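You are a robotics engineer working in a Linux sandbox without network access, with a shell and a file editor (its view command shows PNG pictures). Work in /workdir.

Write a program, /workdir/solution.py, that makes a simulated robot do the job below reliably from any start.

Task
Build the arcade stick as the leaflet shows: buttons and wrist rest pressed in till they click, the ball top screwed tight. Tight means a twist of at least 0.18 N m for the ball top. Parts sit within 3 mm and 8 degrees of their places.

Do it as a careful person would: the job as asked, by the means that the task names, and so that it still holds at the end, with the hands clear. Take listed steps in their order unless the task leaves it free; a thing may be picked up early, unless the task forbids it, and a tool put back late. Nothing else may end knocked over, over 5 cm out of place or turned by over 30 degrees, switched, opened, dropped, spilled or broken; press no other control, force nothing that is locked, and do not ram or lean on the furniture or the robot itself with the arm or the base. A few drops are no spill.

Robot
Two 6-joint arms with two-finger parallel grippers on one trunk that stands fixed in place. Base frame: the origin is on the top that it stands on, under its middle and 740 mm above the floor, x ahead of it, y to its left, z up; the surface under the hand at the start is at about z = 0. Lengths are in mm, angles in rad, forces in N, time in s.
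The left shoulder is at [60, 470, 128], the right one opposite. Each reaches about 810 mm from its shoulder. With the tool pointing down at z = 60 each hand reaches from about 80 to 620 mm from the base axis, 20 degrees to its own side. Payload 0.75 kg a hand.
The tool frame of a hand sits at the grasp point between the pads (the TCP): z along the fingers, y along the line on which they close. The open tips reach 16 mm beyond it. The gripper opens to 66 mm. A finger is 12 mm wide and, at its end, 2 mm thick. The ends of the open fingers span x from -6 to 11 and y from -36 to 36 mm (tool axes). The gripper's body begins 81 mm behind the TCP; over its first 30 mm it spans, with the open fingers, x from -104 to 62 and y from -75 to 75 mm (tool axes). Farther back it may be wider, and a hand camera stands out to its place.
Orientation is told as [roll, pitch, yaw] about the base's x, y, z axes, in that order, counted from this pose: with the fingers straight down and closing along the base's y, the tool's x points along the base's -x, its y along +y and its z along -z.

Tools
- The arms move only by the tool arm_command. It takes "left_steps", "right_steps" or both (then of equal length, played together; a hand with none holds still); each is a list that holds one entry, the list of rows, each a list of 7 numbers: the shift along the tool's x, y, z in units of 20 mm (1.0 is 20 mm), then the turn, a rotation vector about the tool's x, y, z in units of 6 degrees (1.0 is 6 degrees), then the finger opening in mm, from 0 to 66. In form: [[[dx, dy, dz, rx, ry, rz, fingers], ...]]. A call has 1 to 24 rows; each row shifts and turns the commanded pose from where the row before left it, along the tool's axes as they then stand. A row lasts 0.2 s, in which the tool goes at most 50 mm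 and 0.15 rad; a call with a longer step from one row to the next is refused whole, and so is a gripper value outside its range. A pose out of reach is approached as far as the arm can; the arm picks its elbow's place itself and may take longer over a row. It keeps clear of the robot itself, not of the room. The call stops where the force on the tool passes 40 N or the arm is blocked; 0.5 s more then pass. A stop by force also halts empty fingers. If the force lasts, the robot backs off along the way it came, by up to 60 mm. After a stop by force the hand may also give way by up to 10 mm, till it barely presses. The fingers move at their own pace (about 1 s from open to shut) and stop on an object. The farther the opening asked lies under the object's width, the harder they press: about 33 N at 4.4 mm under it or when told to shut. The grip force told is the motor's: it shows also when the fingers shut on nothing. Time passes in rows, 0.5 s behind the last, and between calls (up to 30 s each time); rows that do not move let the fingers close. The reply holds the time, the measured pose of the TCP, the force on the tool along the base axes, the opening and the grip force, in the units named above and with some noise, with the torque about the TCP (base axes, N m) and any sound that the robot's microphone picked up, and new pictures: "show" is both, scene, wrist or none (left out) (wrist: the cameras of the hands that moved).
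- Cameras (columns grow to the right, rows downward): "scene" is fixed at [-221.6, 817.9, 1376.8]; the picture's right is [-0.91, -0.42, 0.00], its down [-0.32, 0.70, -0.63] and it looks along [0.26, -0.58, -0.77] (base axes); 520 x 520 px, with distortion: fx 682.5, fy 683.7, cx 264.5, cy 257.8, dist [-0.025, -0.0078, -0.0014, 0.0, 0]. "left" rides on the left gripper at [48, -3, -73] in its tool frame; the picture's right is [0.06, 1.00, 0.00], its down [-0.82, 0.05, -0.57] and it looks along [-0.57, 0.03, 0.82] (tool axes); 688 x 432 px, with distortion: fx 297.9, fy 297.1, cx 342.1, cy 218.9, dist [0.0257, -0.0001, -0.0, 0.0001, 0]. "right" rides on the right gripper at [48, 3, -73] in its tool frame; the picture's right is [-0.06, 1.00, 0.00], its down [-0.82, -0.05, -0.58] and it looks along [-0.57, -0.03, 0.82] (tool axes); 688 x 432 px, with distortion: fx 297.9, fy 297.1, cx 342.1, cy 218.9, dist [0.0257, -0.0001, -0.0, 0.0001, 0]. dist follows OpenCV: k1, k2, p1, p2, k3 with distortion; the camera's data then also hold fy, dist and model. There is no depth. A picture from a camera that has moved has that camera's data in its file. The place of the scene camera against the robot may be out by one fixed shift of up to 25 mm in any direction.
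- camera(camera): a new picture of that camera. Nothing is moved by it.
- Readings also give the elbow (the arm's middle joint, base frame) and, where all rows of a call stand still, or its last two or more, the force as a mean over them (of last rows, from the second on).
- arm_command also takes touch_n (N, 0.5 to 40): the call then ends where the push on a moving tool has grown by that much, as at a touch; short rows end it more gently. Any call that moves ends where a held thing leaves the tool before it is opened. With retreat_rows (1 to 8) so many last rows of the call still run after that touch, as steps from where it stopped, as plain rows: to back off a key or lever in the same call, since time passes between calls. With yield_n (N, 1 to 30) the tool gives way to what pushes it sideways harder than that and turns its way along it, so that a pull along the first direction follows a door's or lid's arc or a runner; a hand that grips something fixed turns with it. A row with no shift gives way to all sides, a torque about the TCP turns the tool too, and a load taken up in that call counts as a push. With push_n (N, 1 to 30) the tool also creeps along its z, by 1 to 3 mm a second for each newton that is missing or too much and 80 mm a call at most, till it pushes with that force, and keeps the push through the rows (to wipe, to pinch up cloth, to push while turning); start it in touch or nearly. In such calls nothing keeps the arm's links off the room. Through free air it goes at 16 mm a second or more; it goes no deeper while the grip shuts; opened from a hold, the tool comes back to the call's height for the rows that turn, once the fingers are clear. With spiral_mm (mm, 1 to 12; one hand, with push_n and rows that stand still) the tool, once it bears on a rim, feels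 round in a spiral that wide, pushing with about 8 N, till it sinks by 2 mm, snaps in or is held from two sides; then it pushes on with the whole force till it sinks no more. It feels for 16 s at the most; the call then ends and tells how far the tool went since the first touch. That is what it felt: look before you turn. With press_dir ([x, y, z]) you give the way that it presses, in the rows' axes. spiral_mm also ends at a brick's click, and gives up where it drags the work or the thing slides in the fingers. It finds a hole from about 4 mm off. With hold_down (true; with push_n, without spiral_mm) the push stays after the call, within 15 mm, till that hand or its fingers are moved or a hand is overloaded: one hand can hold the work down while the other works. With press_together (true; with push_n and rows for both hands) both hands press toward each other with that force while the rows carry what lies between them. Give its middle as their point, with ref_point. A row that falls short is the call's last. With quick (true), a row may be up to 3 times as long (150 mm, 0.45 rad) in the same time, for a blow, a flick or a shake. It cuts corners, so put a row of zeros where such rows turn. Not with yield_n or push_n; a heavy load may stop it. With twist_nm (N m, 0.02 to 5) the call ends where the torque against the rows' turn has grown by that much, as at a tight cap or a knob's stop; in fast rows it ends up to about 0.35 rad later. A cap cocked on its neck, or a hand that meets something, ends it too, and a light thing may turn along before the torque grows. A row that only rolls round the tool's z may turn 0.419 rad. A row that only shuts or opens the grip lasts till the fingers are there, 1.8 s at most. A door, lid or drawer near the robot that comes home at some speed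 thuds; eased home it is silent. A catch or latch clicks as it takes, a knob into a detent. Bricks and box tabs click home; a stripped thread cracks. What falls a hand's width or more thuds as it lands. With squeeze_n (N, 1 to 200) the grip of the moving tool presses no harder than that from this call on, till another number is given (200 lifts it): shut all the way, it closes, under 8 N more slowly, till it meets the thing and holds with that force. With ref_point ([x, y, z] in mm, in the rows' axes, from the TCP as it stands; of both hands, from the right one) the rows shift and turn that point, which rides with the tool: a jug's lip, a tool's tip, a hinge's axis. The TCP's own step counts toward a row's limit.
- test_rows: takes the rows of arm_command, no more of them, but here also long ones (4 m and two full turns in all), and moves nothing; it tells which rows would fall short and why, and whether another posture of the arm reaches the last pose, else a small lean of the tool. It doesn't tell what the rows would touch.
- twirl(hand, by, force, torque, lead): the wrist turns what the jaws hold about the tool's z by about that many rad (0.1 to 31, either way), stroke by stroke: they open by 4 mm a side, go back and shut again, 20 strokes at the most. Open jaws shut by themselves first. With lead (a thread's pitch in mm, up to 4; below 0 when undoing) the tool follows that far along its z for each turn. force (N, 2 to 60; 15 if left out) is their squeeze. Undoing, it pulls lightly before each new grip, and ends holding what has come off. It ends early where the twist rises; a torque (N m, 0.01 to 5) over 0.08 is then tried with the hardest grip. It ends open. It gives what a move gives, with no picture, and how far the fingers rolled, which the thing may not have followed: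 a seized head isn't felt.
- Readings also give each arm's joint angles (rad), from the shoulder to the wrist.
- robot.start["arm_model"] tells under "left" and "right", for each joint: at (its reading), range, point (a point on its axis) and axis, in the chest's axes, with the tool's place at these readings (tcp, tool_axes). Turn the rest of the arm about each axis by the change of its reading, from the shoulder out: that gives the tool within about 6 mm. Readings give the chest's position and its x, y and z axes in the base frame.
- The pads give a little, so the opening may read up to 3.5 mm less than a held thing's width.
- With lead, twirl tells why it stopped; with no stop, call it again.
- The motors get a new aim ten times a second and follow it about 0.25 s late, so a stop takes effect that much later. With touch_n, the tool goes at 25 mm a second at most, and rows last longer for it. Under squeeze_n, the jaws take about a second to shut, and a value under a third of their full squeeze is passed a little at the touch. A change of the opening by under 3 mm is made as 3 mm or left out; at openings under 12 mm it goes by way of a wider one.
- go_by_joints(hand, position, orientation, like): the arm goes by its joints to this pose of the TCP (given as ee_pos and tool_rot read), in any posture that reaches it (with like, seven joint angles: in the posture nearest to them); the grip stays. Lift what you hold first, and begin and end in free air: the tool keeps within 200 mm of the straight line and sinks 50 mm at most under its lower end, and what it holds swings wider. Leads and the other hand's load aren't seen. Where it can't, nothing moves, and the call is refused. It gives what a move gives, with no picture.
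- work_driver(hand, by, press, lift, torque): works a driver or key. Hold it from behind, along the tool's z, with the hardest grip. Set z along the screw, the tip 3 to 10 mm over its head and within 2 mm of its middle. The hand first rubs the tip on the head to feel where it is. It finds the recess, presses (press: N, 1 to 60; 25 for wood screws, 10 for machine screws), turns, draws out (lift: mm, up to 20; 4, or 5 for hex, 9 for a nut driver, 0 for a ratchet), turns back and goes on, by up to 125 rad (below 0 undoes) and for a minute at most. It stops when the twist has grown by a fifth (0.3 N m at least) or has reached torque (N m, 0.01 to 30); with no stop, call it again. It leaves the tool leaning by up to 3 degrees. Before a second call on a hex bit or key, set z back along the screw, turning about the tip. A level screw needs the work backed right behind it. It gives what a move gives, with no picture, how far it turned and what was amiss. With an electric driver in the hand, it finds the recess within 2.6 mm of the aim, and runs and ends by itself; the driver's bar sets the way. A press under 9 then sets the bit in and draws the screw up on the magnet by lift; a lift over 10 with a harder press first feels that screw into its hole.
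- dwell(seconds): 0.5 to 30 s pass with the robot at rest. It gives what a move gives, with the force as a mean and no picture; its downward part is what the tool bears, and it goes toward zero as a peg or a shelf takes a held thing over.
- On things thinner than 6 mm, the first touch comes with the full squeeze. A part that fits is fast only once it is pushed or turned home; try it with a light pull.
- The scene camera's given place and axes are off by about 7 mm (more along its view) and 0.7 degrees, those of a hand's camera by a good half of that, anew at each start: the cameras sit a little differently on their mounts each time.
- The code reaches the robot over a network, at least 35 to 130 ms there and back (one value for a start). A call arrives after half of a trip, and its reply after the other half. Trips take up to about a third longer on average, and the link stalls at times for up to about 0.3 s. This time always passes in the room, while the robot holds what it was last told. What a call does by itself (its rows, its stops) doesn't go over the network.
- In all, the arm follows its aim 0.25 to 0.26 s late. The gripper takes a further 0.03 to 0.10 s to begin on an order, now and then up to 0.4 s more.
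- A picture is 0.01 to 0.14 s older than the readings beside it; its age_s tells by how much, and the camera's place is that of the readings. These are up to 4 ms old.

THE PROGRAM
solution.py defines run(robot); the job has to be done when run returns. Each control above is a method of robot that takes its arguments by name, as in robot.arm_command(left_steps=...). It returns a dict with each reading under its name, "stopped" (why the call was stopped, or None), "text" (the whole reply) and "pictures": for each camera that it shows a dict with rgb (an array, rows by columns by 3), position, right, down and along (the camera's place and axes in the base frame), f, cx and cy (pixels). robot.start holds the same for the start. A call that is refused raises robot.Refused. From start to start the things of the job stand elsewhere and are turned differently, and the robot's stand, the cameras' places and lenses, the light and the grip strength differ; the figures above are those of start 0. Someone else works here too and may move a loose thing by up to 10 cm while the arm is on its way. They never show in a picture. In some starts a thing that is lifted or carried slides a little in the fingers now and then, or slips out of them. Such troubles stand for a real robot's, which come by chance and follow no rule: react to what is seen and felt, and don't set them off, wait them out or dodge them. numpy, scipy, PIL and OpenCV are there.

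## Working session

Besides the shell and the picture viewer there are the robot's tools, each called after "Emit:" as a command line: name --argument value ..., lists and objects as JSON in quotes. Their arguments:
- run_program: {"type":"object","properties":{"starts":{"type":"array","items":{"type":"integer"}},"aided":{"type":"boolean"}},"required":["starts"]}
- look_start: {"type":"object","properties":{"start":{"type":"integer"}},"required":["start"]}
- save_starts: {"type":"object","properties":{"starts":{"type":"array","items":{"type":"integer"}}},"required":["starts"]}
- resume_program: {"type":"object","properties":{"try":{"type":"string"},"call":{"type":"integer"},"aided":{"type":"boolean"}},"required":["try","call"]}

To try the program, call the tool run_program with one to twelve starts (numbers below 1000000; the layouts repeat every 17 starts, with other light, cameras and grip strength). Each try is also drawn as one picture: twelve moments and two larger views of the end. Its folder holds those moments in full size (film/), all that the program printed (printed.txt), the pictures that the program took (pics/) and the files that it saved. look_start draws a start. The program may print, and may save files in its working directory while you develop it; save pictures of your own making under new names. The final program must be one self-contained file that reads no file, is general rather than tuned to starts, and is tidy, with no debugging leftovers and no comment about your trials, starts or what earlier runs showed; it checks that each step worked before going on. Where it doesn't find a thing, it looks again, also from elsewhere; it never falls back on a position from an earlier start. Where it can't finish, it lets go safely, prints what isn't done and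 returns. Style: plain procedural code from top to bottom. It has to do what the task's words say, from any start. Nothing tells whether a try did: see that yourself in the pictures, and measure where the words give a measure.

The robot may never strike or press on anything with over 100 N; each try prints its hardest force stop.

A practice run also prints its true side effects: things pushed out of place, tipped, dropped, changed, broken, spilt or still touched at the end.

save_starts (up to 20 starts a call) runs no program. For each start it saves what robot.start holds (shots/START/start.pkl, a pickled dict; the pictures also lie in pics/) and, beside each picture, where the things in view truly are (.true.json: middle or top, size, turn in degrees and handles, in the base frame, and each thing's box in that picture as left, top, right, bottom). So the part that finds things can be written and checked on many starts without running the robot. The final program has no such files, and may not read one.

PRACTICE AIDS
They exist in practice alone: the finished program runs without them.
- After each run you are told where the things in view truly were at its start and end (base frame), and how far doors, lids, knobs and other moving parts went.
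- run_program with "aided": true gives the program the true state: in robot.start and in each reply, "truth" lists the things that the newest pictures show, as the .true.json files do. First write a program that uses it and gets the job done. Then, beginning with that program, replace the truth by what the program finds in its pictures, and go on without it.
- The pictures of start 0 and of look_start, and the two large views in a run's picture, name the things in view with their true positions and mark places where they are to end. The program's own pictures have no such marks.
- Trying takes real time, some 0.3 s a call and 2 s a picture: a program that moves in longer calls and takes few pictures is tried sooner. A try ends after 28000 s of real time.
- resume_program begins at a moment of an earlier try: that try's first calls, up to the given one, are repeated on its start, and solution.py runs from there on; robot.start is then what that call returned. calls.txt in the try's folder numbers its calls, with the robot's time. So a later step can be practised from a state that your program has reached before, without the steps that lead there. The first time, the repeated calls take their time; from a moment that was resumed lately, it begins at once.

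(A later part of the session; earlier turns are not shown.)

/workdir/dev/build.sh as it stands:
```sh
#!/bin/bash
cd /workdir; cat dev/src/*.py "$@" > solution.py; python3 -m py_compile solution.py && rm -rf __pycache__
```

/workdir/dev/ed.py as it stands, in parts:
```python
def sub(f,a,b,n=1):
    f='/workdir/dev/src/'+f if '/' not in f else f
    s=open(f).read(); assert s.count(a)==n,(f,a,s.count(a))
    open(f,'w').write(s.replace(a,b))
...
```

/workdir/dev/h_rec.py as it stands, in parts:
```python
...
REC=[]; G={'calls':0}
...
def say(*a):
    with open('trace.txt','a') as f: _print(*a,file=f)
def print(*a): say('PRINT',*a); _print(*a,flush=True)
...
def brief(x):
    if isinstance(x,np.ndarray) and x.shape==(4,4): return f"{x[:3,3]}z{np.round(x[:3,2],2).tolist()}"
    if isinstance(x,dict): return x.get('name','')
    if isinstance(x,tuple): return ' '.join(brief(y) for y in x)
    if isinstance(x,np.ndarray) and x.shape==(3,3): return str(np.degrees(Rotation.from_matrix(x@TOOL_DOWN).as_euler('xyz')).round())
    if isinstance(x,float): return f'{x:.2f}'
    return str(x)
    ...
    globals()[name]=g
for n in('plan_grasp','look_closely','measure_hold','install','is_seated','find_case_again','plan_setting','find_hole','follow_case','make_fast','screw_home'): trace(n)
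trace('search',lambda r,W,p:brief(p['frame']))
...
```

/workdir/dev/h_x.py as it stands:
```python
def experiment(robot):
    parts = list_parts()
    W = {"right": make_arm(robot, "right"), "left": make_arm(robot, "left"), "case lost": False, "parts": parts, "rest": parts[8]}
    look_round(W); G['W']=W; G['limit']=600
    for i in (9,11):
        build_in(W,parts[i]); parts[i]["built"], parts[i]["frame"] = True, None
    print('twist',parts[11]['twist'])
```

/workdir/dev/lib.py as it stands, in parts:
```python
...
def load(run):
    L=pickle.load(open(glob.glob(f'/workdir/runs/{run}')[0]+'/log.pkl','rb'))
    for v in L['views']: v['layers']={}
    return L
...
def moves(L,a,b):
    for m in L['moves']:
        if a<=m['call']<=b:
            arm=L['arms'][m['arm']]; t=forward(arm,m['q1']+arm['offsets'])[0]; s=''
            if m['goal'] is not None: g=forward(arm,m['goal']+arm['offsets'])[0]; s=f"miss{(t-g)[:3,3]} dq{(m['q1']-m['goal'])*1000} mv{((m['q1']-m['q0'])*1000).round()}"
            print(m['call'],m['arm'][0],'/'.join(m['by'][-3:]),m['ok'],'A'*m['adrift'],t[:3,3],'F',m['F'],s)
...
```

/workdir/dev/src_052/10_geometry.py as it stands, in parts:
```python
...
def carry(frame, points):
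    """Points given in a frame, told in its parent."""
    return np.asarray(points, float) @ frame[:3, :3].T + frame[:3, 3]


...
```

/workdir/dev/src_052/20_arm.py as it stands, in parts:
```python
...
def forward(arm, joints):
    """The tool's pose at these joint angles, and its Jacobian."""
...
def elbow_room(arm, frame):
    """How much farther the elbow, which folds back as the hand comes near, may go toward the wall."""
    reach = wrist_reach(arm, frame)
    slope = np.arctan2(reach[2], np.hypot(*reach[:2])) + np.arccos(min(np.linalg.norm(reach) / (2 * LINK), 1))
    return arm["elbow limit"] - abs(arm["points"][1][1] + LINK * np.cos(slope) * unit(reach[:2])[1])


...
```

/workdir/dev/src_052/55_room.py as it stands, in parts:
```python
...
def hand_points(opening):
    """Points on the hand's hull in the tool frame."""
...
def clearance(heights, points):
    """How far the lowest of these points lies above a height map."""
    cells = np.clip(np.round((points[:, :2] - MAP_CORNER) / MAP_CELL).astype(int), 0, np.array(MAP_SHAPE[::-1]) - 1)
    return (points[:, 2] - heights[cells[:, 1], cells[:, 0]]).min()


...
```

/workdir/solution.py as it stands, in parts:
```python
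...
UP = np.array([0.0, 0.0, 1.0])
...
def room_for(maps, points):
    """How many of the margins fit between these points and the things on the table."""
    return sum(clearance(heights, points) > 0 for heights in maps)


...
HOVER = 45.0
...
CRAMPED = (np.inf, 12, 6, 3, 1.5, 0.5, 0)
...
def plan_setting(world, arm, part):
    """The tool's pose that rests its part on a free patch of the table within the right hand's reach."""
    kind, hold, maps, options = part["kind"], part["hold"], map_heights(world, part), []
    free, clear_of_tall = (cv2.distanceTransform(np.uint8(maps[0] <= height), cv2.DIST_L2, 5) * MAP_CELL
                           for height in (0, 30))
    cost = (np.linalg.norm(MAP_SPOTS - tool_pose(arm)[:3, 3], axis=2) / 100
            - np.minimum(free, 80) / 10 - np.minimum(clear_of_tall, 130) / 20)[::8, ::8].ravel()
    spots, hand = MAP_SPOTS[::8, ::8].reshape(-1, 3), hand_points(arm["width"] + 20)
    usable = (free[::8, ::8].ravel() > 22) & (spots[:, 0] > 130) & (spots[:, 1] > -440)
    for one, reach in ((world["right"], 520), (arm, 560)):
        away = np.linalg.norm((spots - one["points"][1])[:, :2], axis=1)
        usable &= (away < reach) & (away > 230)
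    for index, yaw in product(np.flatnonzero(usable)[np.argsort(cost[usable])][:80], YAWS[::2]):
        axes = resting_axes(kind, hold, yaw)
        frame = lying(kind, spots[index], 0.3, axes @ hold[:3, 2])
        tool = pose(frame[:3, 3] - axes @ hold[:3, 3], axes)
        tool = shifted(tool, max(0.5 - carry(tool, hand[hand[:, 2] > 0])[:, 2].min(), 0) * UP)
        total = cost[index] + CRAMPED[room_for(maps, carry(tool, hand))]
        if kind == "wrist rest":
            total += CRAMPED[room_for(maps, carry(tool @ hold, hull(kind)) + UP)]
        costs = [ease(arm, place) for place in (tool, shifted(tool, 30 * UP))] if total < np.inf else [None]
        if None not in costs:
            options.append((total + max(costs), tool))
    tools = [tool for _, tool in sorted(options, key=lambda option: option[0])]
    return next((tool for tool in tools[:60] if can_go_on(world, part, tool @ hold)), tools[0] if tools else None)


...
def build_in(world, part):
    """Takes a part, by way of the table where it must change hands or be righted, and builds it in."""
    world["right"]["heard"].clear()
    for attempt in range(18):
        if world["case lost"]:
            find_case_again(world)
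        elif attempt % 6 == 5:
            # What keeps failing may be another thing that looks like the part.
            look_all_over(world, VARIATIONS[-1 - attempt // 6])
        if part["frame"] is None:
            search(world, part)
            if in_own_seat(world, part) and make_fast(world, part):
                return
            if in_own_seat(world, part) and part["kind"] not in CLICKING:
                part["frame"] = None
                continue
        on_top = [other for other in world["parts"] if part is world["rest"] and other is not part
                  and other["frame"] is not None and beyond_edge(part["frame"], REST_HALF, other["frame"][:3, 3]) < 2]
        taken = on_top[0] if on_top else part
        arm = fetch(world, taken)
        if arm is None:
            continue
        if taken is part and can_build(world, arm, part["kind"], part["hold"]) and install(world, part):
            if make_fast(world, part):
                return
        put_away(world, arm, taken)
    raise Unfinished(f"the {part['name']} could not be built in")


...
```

```bash
cd /workdir && for s in 172 175 179 184; do echo "#### $s"; sed -n '/== 11/,$p' runs/060_start$s/trace.txt | grep -v "twist\|find_hole" | cut -c1-170; done
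```

```text
#### 172
== 11 ball top call 75 t123 [ 437.6 -207.6   16.2]z[0.0, 0.0, 1.0]
 75/v19 plan_grasp right [0. 0. 0.] 54.27
 78/v20 look_closely [ 439.8 -207.5   15.9]z[0.0, 0.0, 1.0]
 83/v20 pick True w32.2 [1.4 0.  1.9]z[-0.0, -0.01, -1.0]
 87/v21 measure_hold [3.1 0.3 1. ]z[-0.0, -0.01, -1.0]
 95/v24 inspect_ball True [3.1 0.3 1. ]z[0.92, 0.05, -0.38]
 95/v24 install False
 96/v25 measure_hold [3.  0.2 1.1]z[0.92, 0.05, -0.38]
 96/v25 plan_grasp right [-0. 26. 23.] 54.25
 96/v25 plan_setting [159.4 -73.3  16.3]z[0.59, 0.34, -0.73]
 100/v25 lower True [-0.2  0.2  1.3  0.1  0.  -0. ] F[-1.3 -0.6  4.1]
 103/v25 plan_grasp right [ 0. 26. 22.] 54.24
 109/v26 look_closely [167.5 -66.3  17.4]z[0.65, 0.41, 0.64]
 109/v26 pick False w66.0 None
 109/v26 plan_grasp right [ 0.  9. 32.] 54.24
 111/v27 look_closely [167.6 -66.1  17. ]z[0.66, 0.42, 0.63]
 116/v27 pick True w32.5 [2.1 0.  3.8]z[-0.68, 0.0, -0.74]
 117/v28 measure_hold [2.6 0.  3.1]z[-0.68, 0.0, -0.74]
 117/v28 plan_setting [161.9 -72.1  20.3]z[0.58, 0.34, -0.74]
 123/v28 lower False [-0.1 -1.2  1.2 -0.4  0.  -0. ] F[-1.  -2.3  6.2]
 126/v28 plan_grasp right [ 0.  0. 75.] 54.27
 128/v29 look_closely [162.4 -73.3  16.5]z[0.0, 0.01, 1.0]
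 134/v29 pick True w31.5 [2.3 0.  2.7]z[-0.01, 0.0, -1.0]
 137/v30 measure_hold [2.9 0.2 1.4]z[-0.01, 0.0, -1.0]
 145/v33 inspect_ball True [2.9 0.2 1.4]z[-0.01, -0.01, -1.0]
 147/v34 measure_hold [3.  0.1 1.2]z[-0.01, -0.01, -1.0]
 147/v34 see_case [ 0.1  0.1 -0. ] [ 0.   0.4 -0. ]
 158/v34 lower False [-0.4 -0.4  6.4 -0.1  0.  -0.1] F[-2.6 -2.6 12.2]
 160/v34 stroke False proud 4.96
 161/v34 install True
 163/v35 see_case [ 0.4 -0.1 -0.2] [0.1 0.3 0. ]
 163/v35 is_seated True
 173/v36 stroke False proud 4.22
 180/v37 stroke False proud 3.47
 189/v38 stroke False proud 2.72
 196/v39 stroke False proud 1.98
 204/v40 stroke False proud 1.23
 210/v41 stroke False proud 0.49
 218/v42 stroke False proud -0.25
   ! 225 arm_command stopped in row 14 (right hand): the torque grew by the amount asked; the commanded pose is now the measured one
 232/v43 stroke True proud -0.77
 235/v43 screw_home True
 235/v43 make_fast True
end 235 414.7 217
#### 175
== 11 ball top call 74 t122 [ 339.7 -474.3   16.4]z[0.0, 0.0, 1.0]
 74/v19 plan_grasp right [0. 0. 0.] 54.27
 76/v20 look_closely [ 340.3 -472.9   16.9]z[0.32, -0.47, -0.82]
 76/v20 pick False w66.0 None
 76/v20 plan_grasp right [  0.   0. 124.] 54.25
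 78/v21 look_closely [ 339.7 -473.2   17.9]z[0.32, -0.47, -0.82]
 84/v21 pick True w32.4 [2.  0.  2.4]z[0.57, -0.0, 0.82]
 85/v22 measure_hold [2.2 0.  2. ]z[0.57, -0.0, 0.82]
 85/v22 plan_grasp right [ -0. -26.   0.] 54.23
 85/v22 plan_grasp right [ -0.   9. -60.] 54.23
 85/v22 plan_grasp right [  0. -43. -30.] 54.23
 85/v22 plan_setting [ 476.6 -433.5   17.4]z[-0.59, 0.34, -0.73]
 89/v22 lower False [-0.4 -0.2  0.9 -0.   0.3 -0.3] F[ 2.7 -0.7  7.3]
 92/v22 plan_grasp right [  0. -43. -30.] 54.23
 96/v23 look_closely [ 463.3 -424.4   17.9]z[-0.52, 0.25, -0.82]
 96/v23 pick False w66.0 None
 96/v23 plan_grasp right [  0.  34. 155.] 54.26
 98/v24 look_closely [ 462.5 -424.3   17.4]z[-0.52, 0.22, -0.82]
 103/v24 pick True w32.4 [-0.1  0.   4. ]z[-0.93, 0.02, 0.36]
 104/v25 measure_hold [ 1.6 -0.2  3.9]z[-0.93, 0.02, 0.36]
 104/v25 plan_grasp right [  0.  26. -29.] 54.23
 104/v25 plan_grasp right [  0. -17. 121.] 54.23
 104/v25 plan_grasp right [   0.  -26. -149.] 54.23
 104/v25 plan_grasp right [  0.  26. -29.] 54.23
 104/v25 plan_grasp right [  0. -17. 121.] 54.23
 104/v25 plan_grasp right [  0.  26. -29.] 54.23
 104/v25 plan_grasp right [   0.  -26. -149.] 54.23
 104/v25 plan_grasp right [  0.  17. -59.] 54.23
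 104/v25 plan_grasp right [   0.  -17. -149.] 54.23
 104/v25 plan_grasp right [  0. -26. -29.] 54.23
 104/v25 plan_grasp right [  0.  17. -29.] 54.23
 104/v25 plan_grasp right [   0.  -17. -149.] 54.23
 104/v25 plan_grasp right [  0.  26. -29.] 54.23
 104/v25 plan_grasp right [  0. -26. -29.] 54.23
 104/v25 plan_grasp right [   0.  -17. -149.] 54.23
 104/v25 plan_grasp right [   0.    0. -149.] 54.23
 104/v25 plan_grasp right [  0.  26. -29.] 54.23
 104/v25 plan_grasp right [-0. -9. 31.] 54.23
 104/v25 plan_grasp right [  0.  17. -59.] 54.23
 104/v25 plan_grasp right [  0. -26. -29.] 54.23
 104/v25 plan_grasp right [  0.  26. -29.] 54.23
 104/v25 plan_grasp right [   0.    0. -149.] 54.23
 104/v25 plan_grasp right [ -0.  26. -59.] 54.23
 104/v25 plan_grasp right [  0.  26. -29.] 54.23
 104/v25 plan_grasp right [  0. -26. -29.] 54.23
 104/v25 plan_grasp right [  0. -17. 121.] 54.23
 104/v25 plan_grasp right [   0.    9. -149.] 54.23
 104/v25 plan_grasp right [   0.    9. -149.] 54.23
 104/v25 plan_grasp right [ 0. 26. 91.] 54.23
 104/v25 plan_grasp right [ -0.   9. -29.] 54.23
 104/v25 plan_grasp right [ 0. 17. 31.] 54.23
 104/v25 plan_grasp right [   0.  -17. -119.] 54.23
 104/v25 plan_grasp right [  0. -26. -29.] 54.23
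 104/v25 plan_grasp right [  0. -17.  91.] 54.23
 104/v25 plan_grasp right [ 0. 17. 61.] 54.23
 104/v25 plan_grasp right [ 0. 26. 91.] 54.23
 104/v25 plan_grasp right [ 0. 17. 61.] 54.23
 104/v25 plan_grasp right [  0.  17. -59.] 54.23
 104/v25 plan_grasp right [  0. -17. 151.] 54.23
 104/v25 plan_grasp right [ 0. 26. 91.] 54.23
 104/v25 plan_grasp right [ 0. 17. 61.] 54.23
 104/v25 plan_grasp right [ 0. 26. 91.] 54.23
 104/v25 plan_grasp right [  0.  26. -29.] 54.23
 104/v25 plan_grasp right [ 0. 26. 91.] 54.23
 104/v25 plan_grasp right [   0.  -17. -119.] 54.23
 104/v25 plan_grasp right [  0.  26. 121.] 54.23
 104/v25 plan_grasp right [ -0.  26. -59.] 54.23
 104/v25 plan_grasp right [ -0.  26. -59.] 54.23
 104/v25 plan_grasp right [  0. -26. -29.] 54.23
 104/v25 plan_grasp right [  0.  26. -89.] 54.23
 104/v25 plan_grasp right [  0.  26. 121.] 54.23
 104/v25 plan_grasp right [  0. -26. -29.] 54.23
 104/v25 plan_grasp right [  0.  26. 121.] 54.23
 104/v25 plan_grasp right [ 0. 17. 61.] 54.23
 104/v25 plan_grasp right [  0.  17. -89.] 54.23
 104/v25 plan_grasp right [ -0.  26. -59.] 54.23
 104/v25 plan_grasp right [  0.  26. -29.] 54.23
 104/v25 plan_grasp right [  0. -17. 121.] 54.23
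 104/v25 plan_grasp right [  0. -26. -29.] 54.23
 104/v25 plan_grasp right [  0.  26. -89.] 54.23
 104/v25 plan_setting [ 472.8 -431.1   21.4]z[0.59, -0.34, -0.73]
 108/v25 lower True [ 0.3  0.7  0.7 -0.  -0.   0.3] F[ 0.3 -0.1  1.3]
 111/v25 plan_grasp right [  0.  26. -28.] 54.23
 115/v26 look_closely [ 470.8 -431.5   16.9]z[0.72, -0.45, 0.53]
 121/v26 pick True w31.9 [2.1 0.  2.7]z[-0.54, -0.05, -0.84]
 122/v27 measure_hold [2.2 0.  1.9]z[-0.54, -0.05, -0.84]
 122/v27 plan_setting [ 474.8 -431.9   19.7]z[0.54, -0.05, -0.84]
 126/v27 lower True [-0.2 -0.2  0.2 -0.1 -0.   0.3] F[-0.6  0.   1.7]
 150/v36 follow_case True
 150/v36 plan_grasp right [0. 0. 0.] 54.27
 152/v37 look_closely [ 473.8 -431.8   16. ]z[0.0, 0.0, 1.0]
 158/v37 pick True w31.4 [1.6 0.  2.9]z[-0.0, -0.0, -1.0]
 161/v38 measure_hold [2.  0.2 1.3]z[-0.0, -0.0, -1.0]
 169/v41 inspect_ball True [2.  0.2 1.3]z[-0.01, -0.0, -1.0]
 171/v42 measure_hold [2.1 0.  1.3]z[-0.01, -0.0, -1.0]
 171/v42 see_case [ 0.5 -0.   0.4] [-0.3  0.2  0.1]
 180/v42 lower False [-0.5 -0.4  6.1  0.2 -0.1  0. ] F[-2.  -3.3 14.6]
 182/v42 stroke False proud 4.91
 183/v42 install True
 185/v43 see_case [ 0.5  0.3 -0.3] [-0. -0. -0.]
 185/v43 is_seated True
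 192/v44 stroke False proud 4.16
 198/v45 stroke False proud 3.42
 204/v46 stroke False proud 2.67
 211/v47 stroke False proud 1.92
 217/v48 stroke False proud 1.17
 223/v49 stroke False proud 0.43
 229/v50 stroke False proud -0.32
   ! 234 arm_command stopped in row 13 (right hand): the torque grew by the amount asked; the commanded pose is now the measured one
 240/v51 stroke True proud -0.78
 243/v51 screw_home True
 243/v51 make_fast True
end 243 459.0 239
#### 179
== 11 ball top call 73 t122 [ 469.  -311.8   16.3]z[0.0, 0.0, 1.0]
 73/v19 plan_grasp right [ 0.  0. 90.] 54.27
 75/v20 look_closely [ 469.1 -310.5   17.2]z[-0.56, -0.16, -0.81]
 75/v20 pick False w65.9 None
 75/v20 plan_grasp right [  0. -26.  16.] 43.25
 77/v21 look_closely [ 470.7 -310.6   16.5]z[-0.63, -0.15, -0.76]
 84/v21 pick True w32.3 [2.7 0.  3.6]z[0.91, 0.02, 0.4]
 85/v22 measure_hold [3.1 0.1 2.9]z[0.91, 0.02, 0.4]
 85/v22 plan_grasp right [  0. -17.  59.] 54.26
 85/v22 plan_grasp right [  0. -26.  -1.] 54.26
 85/v22 plan_grasp right [  0. -26. 149.] 54.26
 85/v22 plan_grasp right [  0. -26.  -1.] 54.26
 85/v22 plan_grasp right [  0. -26. 149.] 54.26
 85/v22 plan_grasp right [   0.  -26. -151.] 54.26
 85/v22 plan_grasp right [  0. -26.  -1.] 54.26
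 85/v22 plan_grasp right [  0. -26.  29.] 54.26
 85/v22 plan_grasp right [ 0. 17. 59.] 54.26
 85/v22 plan_grasp right [  0. -17. 149.] 54.26
 85/v22 plan_grasp right [  0. -26. -31.] 54.26
 85/v22 plan_grasp right [  0.  26. 119.] 54.26
 85/v22 plan_grasp right [ 0. 26. 89.] 54.26
 85/v22 plan_grasp right [  0.  26. 119.] 54.26
 85/v22 plan_grasp right [ 0. 26. 89.] 54.26
 85/v22 plan_grasp right [ 0. 26. 59.] 54.26
 85/v22 plan_grasp right [   0.  -26. -151.] 54.26
 85/v22 plan_grasp right [  0. -26. -31.] 54.26
 85/v22 plan_grasp right [  0.  26. 119.] 54.26
 85/v22 plan_grasp right [  0.  26. 119.] 54.26
 85/v22 plan_grasp right [  0. -17.  59.] 54.26
 85/v22 plan_grasp right [ 0. 26. 89.] 54.26
 85/v22 plan_grasp right [ 0. 26. 59.] 54.26
 85/v22 plan_grasp right [ 0. 26. 59.] 54.26
 85/v22 plan_grasp right [ 0. 17. 59.] 54.26
 85/v22 plan_grasp right [  0.  26. 119.] 54.26
 85/v22 plan_grasp right [ -0. -17. -31.] 54.26
 85/v22 plan_grasp right [  0. -26.  -1.] 54.26
 85/v22 plan_grasp right [ 0. 34. 59.] 54.26
 85/v22 plan_setting [ 375.8 -387.6   17.4]z[0.34, 0.59, -0.73]
 91/v22 lower False [-0.2 -0.   0.6  0.1  0.2  0. ] F[-1.6  0.4  8.1]
 94/v22 plan_grasp right [ 0. 34. 59.] 54.26
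 94/v22 travel FAILED right [ 392.7 -359.3   57.1]z[-0.29, -0.48, -0.83]
 94/v22 travel FAILED right [ 379.9 -380.5   74. ]z[-0.29, -0.48, -0.83]
 94/v22 look_closely None
 94/v22 pick False w49.4 None
 94/v22 travel FAILED right [ 358.3 -385.   162.9]z[-0.42, -0.24, -0.88]
 94/v22 travel FAILED right [ 350.5 -386.7  232.5]z[-0.42, -0.24, -0.88]
 94/v22 travel FAILED right [ 360.4 -375.1  162.9]z[-0.48, 0.0, -0.88]
 94/v22 travel FAILED right [ 352.8 -372.7  232.5]z[-0.48, 0.0, -0.88]
 94/v22 travel FAILED right [ 361.4 -394.6  162.9]z[-0.24, -0.42, -0.88]
 94/v22 travel FAILED right [ 367.2 -367.7  162.9]z[-0.42, 0.24, -0.88]
 94/v22 travel FAILED right [ 355.5 -400.   232.5]z[-0.24, -0.42, -0.88]
 94/v22 travel FAILED right [ 361.8 -361.7  232.5]z[-0.42, 0.24, -0.88]
 94/v22 travel FAILED right [ 368.9 -401.4  162.9]z[-0.0, -0.48, -0.88]
 94/v22 travel FAILED right [ 376.8 -364.5  162.9]z[-0.24, 0.42, -0.88]
 94/v22 travel FAILED right [ 366.5 -409.   232.5]z[-0.0, -0.48, -0.88]
 94/v22 travel FAILED right [ 375.1 -356.7  232.5]z[-0.24, 0.42, -0.88]
 94/v22 travel FAILED right [ 378.8 -403.5  162.9]z[0.24, -0.42, -0.88]
 94/v22 travel FAILED right [ 386.6 -366.7  162.9]z[-0.0, 0.48, -0.88]
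 94/v22 travel FAILED right [ 389.1 -359.   232.5]z[-0.0, 0.48, -0.88]
 94/v22 travel FAILED right [ 380.5 -411.3  232.5]z[0.24, -0.42, -0.88]
 94/v22 travel FAILED right [ 394.1 -373.4  162.9]z[0.24, 0.42, -0.88]
 94/v22 travel FAILED right [ 388.4 -400.3  162.9]z[0.42, -0.24, -0.88]
 94/v22 travel FAILED right [ 400.1 -368.   232.5]z[0.24, 0.42, -0.88]
 94/v22 travel FAILED right [ 393.7 -406.3  232.5]z[0.42, -0.24, -0.88]
 94/v22 travel FAILED right [ 327.8 -402.7  154.1]z[-0.21, -0.12, -0.97]
 94/v22 travel FAILED right [ 305.3 -412.8  219.6]z[-0.21, -0.12, -0.97]
 94/v22 travel FAILED right [ 325.1 -375.1  154.1]z[-0.25, 0.0, -0.97]
 94/v22 travel FAILED right [ 300.6 -372.7  219.6]z[-0.25, 0.0, -0.97]
 94/v22 travel FAILED right [ 343.8 -425.2  154.1]z[-0.12, -0.21, -0.97]
 94/v22 travel FAILED right [ 336.6 -350.   154.1]z[-0.21, 0.12, -0.97]
 94/v22 travel FAILED right [ 329.4 -445.2  219.6]z[-0.12, -0.21, -0.97]
 94/v22 travel FAILED right [ 316.6 -335.6  219.6]z[-0.21, 0.12, -0.97]
 94/v22 travel FAILED right [ 397.2 -383.   162.9]z[0.42, 0.24, -0.88]
 94/v22 travel FAILED right [ 405.1 -381.3  232.5]z[0.42, 0.24, -0.88]
 94/v22 travel FAILED right [ 395.1 -392.9  162.9]z[0.48, 0.0, -0.88]
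 94/v22 travel FAILED right [ 368.9 -436.6  154.1]z[-0.0, -0.25, -0.97]
 94/v22 travel FAILED right [ 359.1 -334.   154.1]z[-0.12, 0.21, -0.97]
 94/v22 travel FAILED right [ 402.7 -395.3  232.5]z[0.48, 0.0, -0.88]
 94/v22 travel FAILED right [ 366.5 -461.2  219.6]z[-0.0, -0.25, -0.97]
 94/v22 travel FAILED right [ 349.  -311.5  219.6]z[-0.12, 0.21, -0.97]
 94/v22 travel FAILED right [ 386.6 -331.4  154.1]z[-0.0, 0.25, -0.97]
 94/v22 travel FAILED right [ 396.4 -434.   154.1]z[0.12, -0.21, -0.97]
 94/v22 travel FAILED right [ 389.1 -306.8  219.6]z[-0.0, 0.25, -0.97]
 94/v22 travel FAILED right [ 406.6 -456.5  219.6]z[0.12, -0.21, -0.97]
 94/v22 travel FAILED right [ 411.8 -342.8  154.1]z[0.12, 0.21, -0.97]
 94/v22 travel FAILED right [ 419.  -418.   154.1]z[0.21, -0.12, -0.97]
 94/v22 travel FAILED right [ 426.2 -322.8  219.6]z[0.12, 0.21, -0.97]
 94/v22 travel FAILED right [ 439.  -432.4  219.6]z[0.21, -0.12, -0.97]
 94/v22 travel FAILED right [ 300.  -418.7  136.9]z[0.0, 0.0, -1.0]
 94/v22 travel FAILED right [ 264.2 -436.6  194.3]z[0.0, 0.0, -1.0]
 94/v22 travel FAILED right [ 293.1 -375.1  136.9]z[0.0, 0.0, -1.0]
 94/v22 travel FAILED right [ 253.1 -372.7  194.3]z[0.0, 0.0, -1.0]
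 94/v22 travel FAILED right [ 327.8 -452.9  136.9]z[0.0, 0.0, -1.0]
 94/v22 travel FAILED right [ 308.9 -334.   136.9]z[0.0, 0.0, -1.0]
 94/v22 travel FAILED right [ 275.5 -311.9  194.3]z[0.0, 0.0, -1.0]
 94/v22 travel FAILED right [ 427.8 -365.3  154.1]z[0.21, 0.12, -0.97]
 94/v22 travel FAILED right [ 450.3 -355.2  219.6]z[0.21, 0.12, -0.97]
 94/v22 travel FAILED right [ 430.4 -392.9  154.1]z[0.25, 0.0, -0.97]
 94/v22 travel FAILED right [ 343.1 -306.2  136.9]z[0.0, 0.0, -1.0]
 94/v22 travel FAILED right [ 368.9 -468.7  136.9]z[0.0, 0.0, -1.0]
 94/v22 travel FAILED right [ 325.2 -270.4  194.3]z[0.0, 0.0, -1.0]
 94/v22 travel FAILED right [ 386.6 -299.3  136.9]z[0.0, 0.0, -1.0]
 94/v22 travel FAILED right [ 412.5 -461.8  136.9]z[0.0, 0.0, -1.0]
 94/v22 travel FAILED right [ 389.1 -259.3  194.3]z[0.0, 0.0, -1.0]
 94/v22 travel FAILED right [ 427.8 -315.1  136.9]z[0.0, 0.0, -1.0]
 94/v22 travel FAILED right [ 446.7 -434.   136.9]z[0.0, 0.0, -1.0]
 94/v22 travel FAILED right [ 449.9 -281.7  194.3]z[0.0, 0.0, -1.0]
 94/v22 travel FAILED right [ 480.1 -456.1  194.3]z[0.0, 0.0, -1.0]
 94/v22 travel FAILED right [ 272.9 -434.3  106.6]z[0.26, 0.15, -0.96]
 94/v22 travel FAILED right [ 223.9 -459.8  149.6]z[0.26, 0.15, -0.96]
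 94/v22 travel FAILED right [ 281.8 -318.3  106.6]z[0.26, -0.15, -0.96]
 94/v22 travel FAILED right [ 235.2 -288.6  149.6]z[0.26, -0.15, -0.96]
 94/v22 travel FAILED right [ 327.5 -279.1  106.6]z[0.15, -0.26, -0.96]
 94/v22 travel FAILED right [ 302.  -230.1  149.6]z[0.15, -0.26, -0.96]
 94/v22 travel FAILED right [ 386.6 -268.   106.6]z[0.0, -0.3, -0.96]
 94/v22 travel FAILED right [ 389.1 -212.8  149.6]z[0.0, -0.3, -0.96]
 94/v22 travel FAILED right [ 443.5 -288.   106.6]z[-0.15, -0.26, -0.96]
 94/v22 travel FAILED right [ 473.2 -241.4  149.6]z[-0.15, -0.26, -0.96]
 94/v22 travel FAILED right [ 473.8 -449.7  106.6]z[-0.26, 0.15, -0.96]
 94/v22 follow_case False
 94/v22 travel FAILED right [ 300. -440.  250.]z[0.0, 0.0, -1.0]
 117/v32 follow_case True
 117/v32 search [ 368.8 -390.3   15.8]z[0.0, 0.0, 1.0]
 117/v32 plan_grasp right [ 0.  0. 15.] 54.22
 119/v33 look_closely [ 370.1 -388.9   16.8]z[0.0, 0.0, 1.0]
 125/v33 pick True w32.1 [2.  0.  3.1]z[-0.0, 0.0, -1.0]
 128/v34 measure_hold [2.6 0.1 1.7]z[-0.0, 0.0, -1.0]
 136/v37 inspect_ball True [2.6 0.1 1.7]z[-0.48, 0.63, -0.61]
 136/v37 install False
 137/v38 measure_hold [2.1 0.  2.5]z[-0.48, 0.63, -0.61]
 137/v38 plan_grasp right [  0.   0. -60.] 54.27
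 137/v38 plan_grasp right [ 0.  0. 30.] 54.27
 137/v38 plan_grasp right [  0.   0. -60.] 54.27
 137/v38 plan_grasp right [  0.   0. -60.] 54.27
 137/v38 plan_grasp right [ 0.  0. 60.] 54.27
 137/v38 plan_grasp right [  0.   0. -60.] 54.27
 137/v38 plan_grasp right [ 0.  0. 60.] 54.27
 137/v38 plan_grasp right [ 0.  0. 30.] 54.27
 137/v38 plan_grasp right [ 0.  0. 30.] 54.27
 137/v38 plan_grasp right [0. 0. 0.] 54.27
 137/v38 plan_grasp right [  0.   0. -60.] 54.27
 137/v38 plan_grasp right [ 0.  0. 60.] 54.27
 137/v38 plan_grasp right [0. 0. 0.] 54.27
 137/v38 plan_grasp right [0. 0. 0.] 54.27
 137/v38 plan_grasp right [0. 0. 0.] 54.27
 137/v38 plan_grasp right [  0.   0. -60.] 54.27
 137/v38 plan_grasp right [ 0.  0. 60.] 54.27
 137/v38 plan_grasp right [ 0.  0. 30.] 54.27
 137/v38 plan_grasp right [ 0.  0. 60.] 54.27
 137/v38 plan_grasp right [  0.   0. -60.] 54.27
 137/v38 plan_grasp right [  0.   0. -30.] 54.27
 137/v38 plan_grasp right [ 0.  0. 60.] 54.27
 137/v38 plan_grasp right [ 0.  0. 30.] 54.27
 137/v38 plan_grasp right [ 0.  0. 30.] 54.27
 137/v38 plan_grasp right [  0.   0. -30.] 54.27
 137/v38 plan_grasp right [  0.   0. -60.] 54.27
 137/v38 plan_grasp right [0. 0. 0.] 54.27
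 137/v38 plan_grasp right [  0.   0. -60.] 54.27
 137/v38 plan_grasp right [ 0.  0. 60.] 54.27
 137/v38 plan_grasp right [  0.   0. -30.] 54.27
 137/v38 plan_grasp right [  0.   0. -30.] 54.27
 137/v38 plan_grasp right [0. 0. 0.] 54.27
 137/v38 plan_grasp right [ 0.  0. 60.] 54.27
 137/v38 plan_grasp right [ 0.  0. 30.] 54.27
 137/v38 plan_grasp right [  0.   0. -30.] 54.27
 137/v38 plan_grasp right [ 0.  0. 30.] 54.27
 137/v38 plan_grasp right [  0.   0. -30.] 54.27
 137/v38 plan_grasp right [  0.   0. -30.] 54.27
 137/v38 plan_grasp right [ 0.  0. -0.] 54.27
 137/v38 plan_grasp right [0. 0. 0.] 54.27
 137/v38 plan_grasp right [  0.   0. -30.] 54.27
 137/v38 plan_grasp right [ 0.  0. 30.] 54.27
 137/v38 plan_grasp right [  0.   0. -60.] 54.27
 137/v38 plan_grasp right [ 0.  0. -0.] 54.27
 137/v38 plan_grasp right [ 0.  0. 60.] 54.27
 137/v38 plan_grasp right [ 0.  0. 30.] 54.27
 137/v38 plan_grasp right [ 0.  0. 60.] 54.27
 137/v38 plan_grasp right [ 0.  0. 60.] 54.27
 137/v38 plan_grasp right [ 0.  0. 60.] 54.27
 137/v38 plan_grasp right [ 0.  0. 30.] 54.27
 137/v38 plan_grasp right [ 0.  0. 60.] 54.27
 137/v38 plan_grasp right [ 0.  0. 30.] 54.27
 137/v38 plan_grasp right [ 0.  0. 30.] 54.27
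 137/v38 plan_grasp right [ 0.  0. -0.] 54.27
 137/v38 plan_grasp right [ 0.  0. -0.] 54.27
 137/v38 plan_grasp right [ 0.  0. 60.] 54.27
 137/v38 plan_grasp right [  0.   0. -30.] 54.27
 137/v38 plan_grasp right [ 0.  0. -0.] 54.27
 137/v38 plan_grasp right [  0.   0. -60.] 54.27
 137/v38 plan_grasp right [  0.   0. -30.] 54.27
 137/v38 plan_setting [ 402.1 -408.    20.7]z[0.54, 0.31, -0.79]
 141/v38 lower True [-1.5 -0.7  1.2  0.2  0.3  0.2] F[0.1 1.1 5. ]
 144/v38 plan_grasp right [  0.   0. -60.] 54.26
 146/v39 look_closely [ 398.3 -405.1   17. ]z[-0.4, 0.68, 0.61]
 151/v39 pick True w32.1 [1.3 0.  3.7]z[0.79, -0.0, -0.61]
 152/v40 measure_hold [1.5 0.  3.4]z[0.79, -0.0, -0.61]
 152/v40 plan_setting [ 379.8 -429.    18.3]z[-0.34, -0.59, -0.73]
 156/v40 lower False [-0.2 -0.5  1.4 -0.2 -0.  -0. ] F[-2.1 -1.1  6.3]
 179/v49 follow_case True
 179/v49 plan_grasp right [0. 0. 0.] 54.27
 181/v50 look_closely [ 380.7 -430.8   16.3]z[0.0, 0.0, 1.0]
 186/v50 pick True w31.3 [0.3 0.  2.9]z[0.0, 0.0, -1.0]
 189/v51 measure_hold [0.7 0.  1. ]z[0.0, 0.0, -1.0]
 197/v54 inspect_ball True [0.7 0.  1. ]z[-0.02, -0.02, -1.0]
 199/v55 measure_hold [ 0.6 -0.   1.3]z[-0.02, -0.02, -1.0]
 199/v55 see_case [0.6 1.  0.2] [-0.2  0.3 -0.1]
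 211/v55 lower False [-0.5 -0.4  5.9 -0.1 -0.1 -0. ] F[-2.  -2.6 13.9]
 213/v55 stroke False proud 4.99
 214/v55 install True
 216/v56 see_case [0.5 0.6 0.3] [ 0.   0.2 -0.2]
 216/v56 is_seated True
 224/v57 stroke False proud 4.24
 232/v58 stroke False proud 3.49
 240/v59 stroke False proud 2.75
 250/v60 stroke False proud 2.00
 256/v61 stroke False proud 1.25
 264/v62 stroke False proud 0.51
 272/v63 stroke False proud -0.24
   ! 279 arm_command stopped in row 13 (right hand): the torque grew by the amount asked; the commanded pose is now the measured one
 288/v64 stroke True proud -0.76
 291/v64 screw_home True
 291/v64 make_fast True
end 291 549.4 371
#### 184
== 11 ball top call 76 t124 [ 233.9 -490.4   17.3]z[0.0, 0.0, 1.0]
 76/v19 plan_grasp right [  0.   0. -75.] 54.22
 78/v20 look_closely [ 232.7 -489.3   18.3]z[0.0, 0.0, 1.0]
 85/v20 pick True w32.8 [2.8 0.  2.8]z[0.0, 0.0, -1.0]
 88/v21 measure_hold [2.7 0.1 1.6]z[0.0, 0.0, -1.0]
 96/v24 inspect_ball True [2.7 0.1 1.6]z[0.01, -0.02, -1.0]
 98/v25 measure_hold [2.7 0.  1.5]z[0.01, -0.02, -1.0]
 98/v25 see_case [ 0.2 -0.4  0.8] [-0.5 -0.4 -0.1]
 110/v25 lower False [-0.7 -0.3  4.8  0.1  0.1  0.1] F[-2.1 -0.6 13.6]
 112/v25 stroke False proud 4.96
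 113/v25 install True
 115/v26 see_case [-0.3 -0.3  0.5] [-0.4 -0.4  0. ]
 115/v26 is_seated True
 124/v27 stroke False proud 4.21
 131/v28 stroke False proud 3.47
 137/v29 stroke False proud 2.72
 147/v30 stroke False proud 1.98
 154/v31 stroke False proud 1.23
 160/v32 stroke False proud 0.49
 166/v33 stroke False proud -0.26
   ! 175 arm_command stopped in row 14 (right hand): the torque grew by the amount asked; the commanded pose is now the measured one
 181/v34 stroke True proud -0.77
 184/v34 screw_home True
 184/v34 make_fast True
end 184 331.3 177
```

```bash
cd /workdir && cat > dev/t64.py <<'E'
exec(open('/workdir/dev/lib.py').read())
L=load('060_start172')
for v in L['views'][32:]:
    print(v['n'],v['call'],v['by'],[(t['centre'],t['yaw']) for t in v['truth'] or [] if 'case' in t['name']])
moves(L,158,197); moves(L,218,235)
L=load('060_start179'); arm=L['arms']['right']
m=[m for m in L['moves'] if m['call']==94][0]; t=forward(arm,m['q1']+arm['offsets'])[0]
P=carry(t,hand_points(66)); print(t[:3,3],'min y',P[:,1].min(),'elbow limit',arm['elbow limit'],elbow_room(arm,t),clearance(L['clutter'],P))
E
python3 dev/t64.py | cut -c1-150
```

```text
32 141 inspect_ball [([324.0, -161.0, 44.0], -91.0)]
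33 144 inspect_ball [([324.0, -161.0, 44.0], -91.0)]
34 147 line_up [([324.0, -161.0, 44.0], -91.0)]
35 163 make_fast [([324.0, -161.0, 44.0], -91.0)]
36 166 screw_home [([324.0, -161.0, 44.0], -91.0)]
37 175 screw_home [([324.0, -161.0, 44.0], -91.0)]
38 182 screw_home [([324.0, -161.0, 44.0], -91.0)]
39 191 screw_home [([320.0, -163.0, 44.0], -90.0)]
40 198 screw_home [([318.0, -163.0, 44.0], -89.0)]
41 206 screw_home [([318.0, -163.0, 44.0], -89.0)]
42 212 screw_home [([318.0, -163.0, 44.0], -89.0)]
43 220 screw_home [([318.0, -163.0, 44.0], -89.0)]
158 r g/lower/move True  [336.2 -85.5 100.5] F [-2.6 -2.6 12.2] miss[-0.4 -0.4  1.8] dq[ 0.6 -2.5 -2.  -0.8  5.8  2.8] mv[ 1. -2.  3. -2. -5.  4.]
159 r stroke/g/twist True  [335.8 -89.8  99.7] F [-2.2 -3.   9.9] 
160 r g/stroke/set_grip True  [336.8 -89.1  96.8] F [0.3 0.4 2.5] 
161 r set_on_stud/withdraw/move True  [338.3 -88.  131.8] F [-0.2  0.7 -2.7] miss[1.5 1.1 0. ] dq[ -1.3   7.1 -11.4   0.    5.2   1. ] mv[ -1. -19. -8
162 r g/make_fast/set_grip True  [338.8 -87.7 133.1] F [-0.2  0.4 -2.4] 
165 r g/screw_home/move True  [336.6 -88.1 132.1] F [2.4 4.7 0.4] miss[ 1.6 -0.1 -0.7] dq[-3.2  0.   2.2  0.8 -6.9  0.8] mv[    1.   -13.    24.     5
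167 r screw_home/settle/move True  [335.1 -88.  103.2] F [0.4 1.  1.8] miss[ 0.3 -0.3 -1.5] dq[-1.  -0.2  5.6  0.5 -7.3  1.2] mv[  3.  20.  67.  -0. -
168 r screw_home/settle/move True  [334.6 -88.8 103.2] F [-0.7 -2.3 -0.9] miss[-0.2 -1.1 -1.5] dq[-1.2  0.6  4.2  0.6 -0.8 -3.8] mv[-0.  1. -1.  0.  7
169 r screw_home/settle/move True  [335.2 -86.9 107. ] F [-3.4 -4.3 -0.3] miss[0.4 0.8 2.3] dq[-0.7  0.9 -9.2  2.5  7.7 -5.6] mv[  0.   0. -13.   2.  
170 r screw_home/settle/move True  [334.2 -87.4 103.9] F [1.4 2.5 1.3] miss[-0.7  0.4 -0.8] dq[ 2.   0.2  2.5 -0.9 -2.8  6.7] mv[  3.  -1.  12.  -3. -
171 r g/screw_home/set_grip True  [334.4 -87.7 103.7] F [ 0.  -0.6  2.4] 
172 r stroke/g/twist True  [335.1 -87.8 103.3] F [-0.5 -1.3  4. ] 
173 r g/stroke/set_grip True  [335.3 -87.4 103.1] F [0.7 0.5 1.6] 
174 r screw_home/g/twist True  [333.7 -86.5 101.9] F [0.7 0.8 1. ] 
176 r screw_home/settle/move True  [333.9 -88.3 102.2] F [-0.3 -0.6 -1.7] miss[-0.9 -0.7 -1.9] dq[ 0.3  3.5  0.8  0.9  4.2 -2.4] mv[ -4.  -1.   1.   3
177 r screw_home/settle/move True  [334.7 -87.6 105.5] F [ 1.   2.1 -0.9] miss[-0.1 -0.   1.5] dq[-0.1 -2.9 -0.6  0.5  1.5 -0.7] mv[-0. -6. -1. -0. -3
178 r g/screw_home/set_grip True  [335.1 -87.6 105.7] F [ 2.2  3.6 -0.1] 
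179 r stroke/g/twist True  [334.7 -87.6 105.2] F [ 1.4  3.5 -1.2] 
180 r g/stroke/set_grip True  [336.2 -88.4 105.2] F [ 0.6  1.3 -2.3] 
181 r screw_home/g/twist True  [336.5 -87.8 106.6] F [ 3.1  2.5 -0.8] 
183 r screw_home/settle/move True  [335.2 -89.   99.7] F [-1.8 -3.9 -0.2] miss[ 0.6 -1.2 -3.6] dq[-2.8  9.  -2.1  0.7  5.   6.5] mv[ 1. 15. -1.  0.  8
184 r screw_home/settle/move True  [334.1 -88.3 101.4] F [ 0.9  1.6 -1. ] miss[-0.5 -0.5 -1.9] dq[-0.4  5.6 -2.4  1.5  6.2 -3.2] mv[  2.  -3.  -0.   1
185 r screw_home/settle/move True  [335.9 -86.8 104.6] F [ 3.7  4.6 -0.2] miss[1.3 1.  1.3] dq[-0.5 -1.8 -1.6 -1.4 -5.4 -2.9] mv[ -0.  -7.   1.  -3. -
186 r screw_home/settle/move True  [334.2 -88.7 102. ] F [ 2.9  4.  -0.7] miss[-0.4 -0.9 -1.2] dq[ 0.  -2.8  8.7 -1.2 -6.7 -2.4] mv[ 1. -1. 10.  0. -1
187 r g/screw_home/set_grip True  [333.1 -88.5 101.8] F [ 2.4  3.8 -0.2] 
188 r stroke/g/twist True  [330.4 -90.2 101.3] F [-0.9 -0.6  1.7] 
189 r g/stroke/set_grip True  [332.1 -89.  101.7] F [ 0.4  0.8 -0.1] 
190 r screw_home/g/twist True  [333.  -89.9 102. ] F [ 0.5  0.8 -0.5] 
192 r screw_home/settle/move True  [330.5 -88.3 103.1] F [3.5 4.9 0.1] miss[1.1 0.5 0.6] dq[-1.8 -0.2 -1.8  1.  -2.8  0. ] mv[ 6. -7.  8. -0. -9.  1.]
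193 r screw_home/settle/move True  [329.6 -89.1 102.2] F [ 1.9  2.4 -0.9] miss[ 0.2 -0.3 -0.3] dq[-0.1 -2.3  4.6 -1.7 -5.6  2.4] mv[ 2. -2.  6. -3. -3
194 r g/screw_home/set_grip True  [329.2 -88.8 102.3] F [ 3.4  5.  -0.2] 
195 r stroke/g/twist True  [326.4 -89.5 101.9] F [-0.2  1.9 -1.5] 
196 r g/stroke/set_grip True  [326.2 -89.8 102.1] F [ 0.2  0.2 -2.6] 
197 r screw_home/g/twist True  [327.6 -89.6 103. ] F [-0.1  1.  -0.4] 
218 r g/stroke/set_grip True  [327.2 -88.3 100.1] F [-0.8 -1.3 -0.4] 
219 r screw_home/g/twist True  [327.9 -88.5 100.6] F [-0.8 -2.1 -0.6] 
221 r screw_home/settle/move True  [327.6 -86.7 103.9] F [3.9 4.  0.6] miss[2.3 2.8 4.1] dq[ -0.    0.4 -14.7  -1.5   2.3   6.2] mv[ 4. -7. -0. -4. -5
222 r screw_home/settle/move True  [327.7 -86.6 102.9] F [3.3 4.5 0. ] miss[2.4 2.9 3.1] dq[  0.2  -0.3 -10.1  -2.3  -4.7   6.5] mv[ 0. -1.  5. -1. -7
223 r screw_home/settle/move True  [324.7 -90.1 100.6] F [2.7 3.4 0.3] miss[-0.6 -0.6  0.8] dq[ 0.3 -2.6  1.4  0.1  2.6  0.2] mv[ 0. -2. 12.  2.  7. -
224 r g/screw_home/set_grip True  [323.  -90.3 100.6] F [2.4 4.3 0.5] 
225 r stroke/g/twist False  [322.9 -89.  100. ] F [-0.3 -0.1 -0.1] 
226 r stroke/g/twist True A [322.9 -89.  100. ] F [ 0.3  0.6 -0.5] 
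227 r stroke/g/twist True A [322.9 -89.  100. ] F [1.2 0.5 2.3] 
228 r stroke/g/twist True A [323.  -89.2 100. ] F [ 0.5 -0.7  2.5] 
229 r stroke/g/twist True A [323.  -89.2 100. ] F [1.9 0.1 1.8] 
230 r stroke/g/twist True A [323.1 -89.3 100. ] F [-1.1 -3.2 -0.2] 
231 r stroke/g/twist True A [323.2 -89.4 100. ] F [-1.  -2.6 -0.5] 
232 r g/stroke/set_grip True A [323.2 -89.4 100. ] F [-1.  -1.6 -0.6] 
233 r g/screw_home/set_grip True A [323.1 -89.4 100.2] F [-1.1 -2.  -0.6] 
234 r screw_home/withdraw/move True A [324.6 -87.8 141.3] F [ 0.   1.1 -2.1] miss[1.5 1.6 6.1] dq[  0.3 -12.9  -0.4  -2.  -11.  -29.6] mv[  0. -39. -7
[ 357.7 -416.    46.9] min y -614.7473863260722 elbow limit 513.0 30.710801377182577 -413.8857580673104
```

```bash
cd /workdir && python3 - <<'E'
exec(open('dev/ed.py').read())
sub('70_handle','total = cost[index] + CRAMPED[room_for(maps, carry(tool, hand))]','total = cost[index] + CRAMPED[room_for(maps, carry(tool, np.vstack([hand, hand - HOVER * UP])))]')
sub('90_run','for attempt in range(18):','for attempt in range(31):')
sub('90_run','elif attempt % 6 == 5:','elif attempt % 8 == 7:')
sub('90_run','VARIATIONS[-1 - attempt // 6]','VARIATIONS[-1 - attempt // 8]')
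E
cat dev/ed.py; dev/build.sh; diff dev/plain_058.py solution.py; sed -i "s/^for n in('plan_grasp',/for n in(/" dev/h_rec.py; cat >> dev/h_rec.py <<'E'
_plan_grasp=plan_grasp
def plan_grasp(W,p):
    r=_plan_grasp(W,p)
    if traceback.extract_stack()[-2].name!='can_go_on': say(f" {G['calls']}/v{len(REC)-1} plan_grasp",brief(r))
    return r
E
dev/build.sh dev/h_rec.py dev/h_x.py
```

```text
def sub(f,a,b,n=1):
    f='/workdir/dev/src/'+f if '/' not in f else f
    s=open(f).read(); assert s.count(a)==n,(f,a,s.count(a))
    open(f,'w').write(s.replace(a,b))
def fn(f,name,new):
    """replace a top-level function"""
    import re
    f='/workdir/dev/src/'+f; s=open(f).read(); i=s.index('\ndef '+name+'(')+1
    m=re.search(r'\n\n\n(?=\S)|\n*\Z',s[i:]); j=i+m.start()
    if new: s=s[:i]+new.strip('\n')+s[j:]
    else: s=s[:i]+s[j:].lstrip('\n')
    open(f,'w').write(s)
1477c1477
<     "ball top": (0.0, (0.0, 0, 7.0), 0.07),
---
>     "ball top": (0.0, (1.8, 0, 3.5), 0.07),Traceback (most recent call last):
  File "<stdin>", line 2, in <module>
  File "<string>", line 3, in sub
FileNotFoundError: [Errno 2] No such file or directory: '/workdir/dev/src/70_handle'
```

```bash
cd /workdir && python3 - <<'E'
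exec(open('dev/ed.py').read())
sub('70_handle.py','total = cost[index] + CRAMPED[room_for(maps, carry(tool, hand))]','total = cost[index] + CRAMPED[room_for(maps, carry(tool, np.vstack([hand, hand - HOVER * UP])))]')
sub('90_run.py','for attempt in range(18):','for attempt in range(31):')
sub('90_run.py','elif attempt % 6 == 5:','elif attempt % 8 == 7:')
sub('90_run.py','VARIATIONS[-1 - attempt // 6]','VARIATIONS[-1 - attempt // 8]')
E
dev/build.sh; diff dev/plain_058.py solution.py; dev/build.sh dev/h_rec.py dev/h_x.py
```

```text
1477c1477
<     "ball top": (0.0, (0.0, 0, 7.0), 0.07),
---
>     "ball top": (0.0, (1.8, 0, 3.5), 0.07),
1747c1747
<         total = cost[index] + CRAMPED[room_for(maps, carry(tool, hand))]
---
>         total = cost[index] + CRAMPED[room_for(maps, carry(tool, np.vstack([hand, hand - HOVER * UP])))]
2162c2162
<     for attempt in range(18):
---
>     for attempt in range(31):
2165c2165
<         elif attempt % 6 == 5:
---
>         elif attempt % 8 == 7:
2167c2167
<             look_all_over(world, VARIATIONS[-1 - attempt // 6])
---
>             look_all_over(world, VARIATIONS[-1 - attempt // 8])
```

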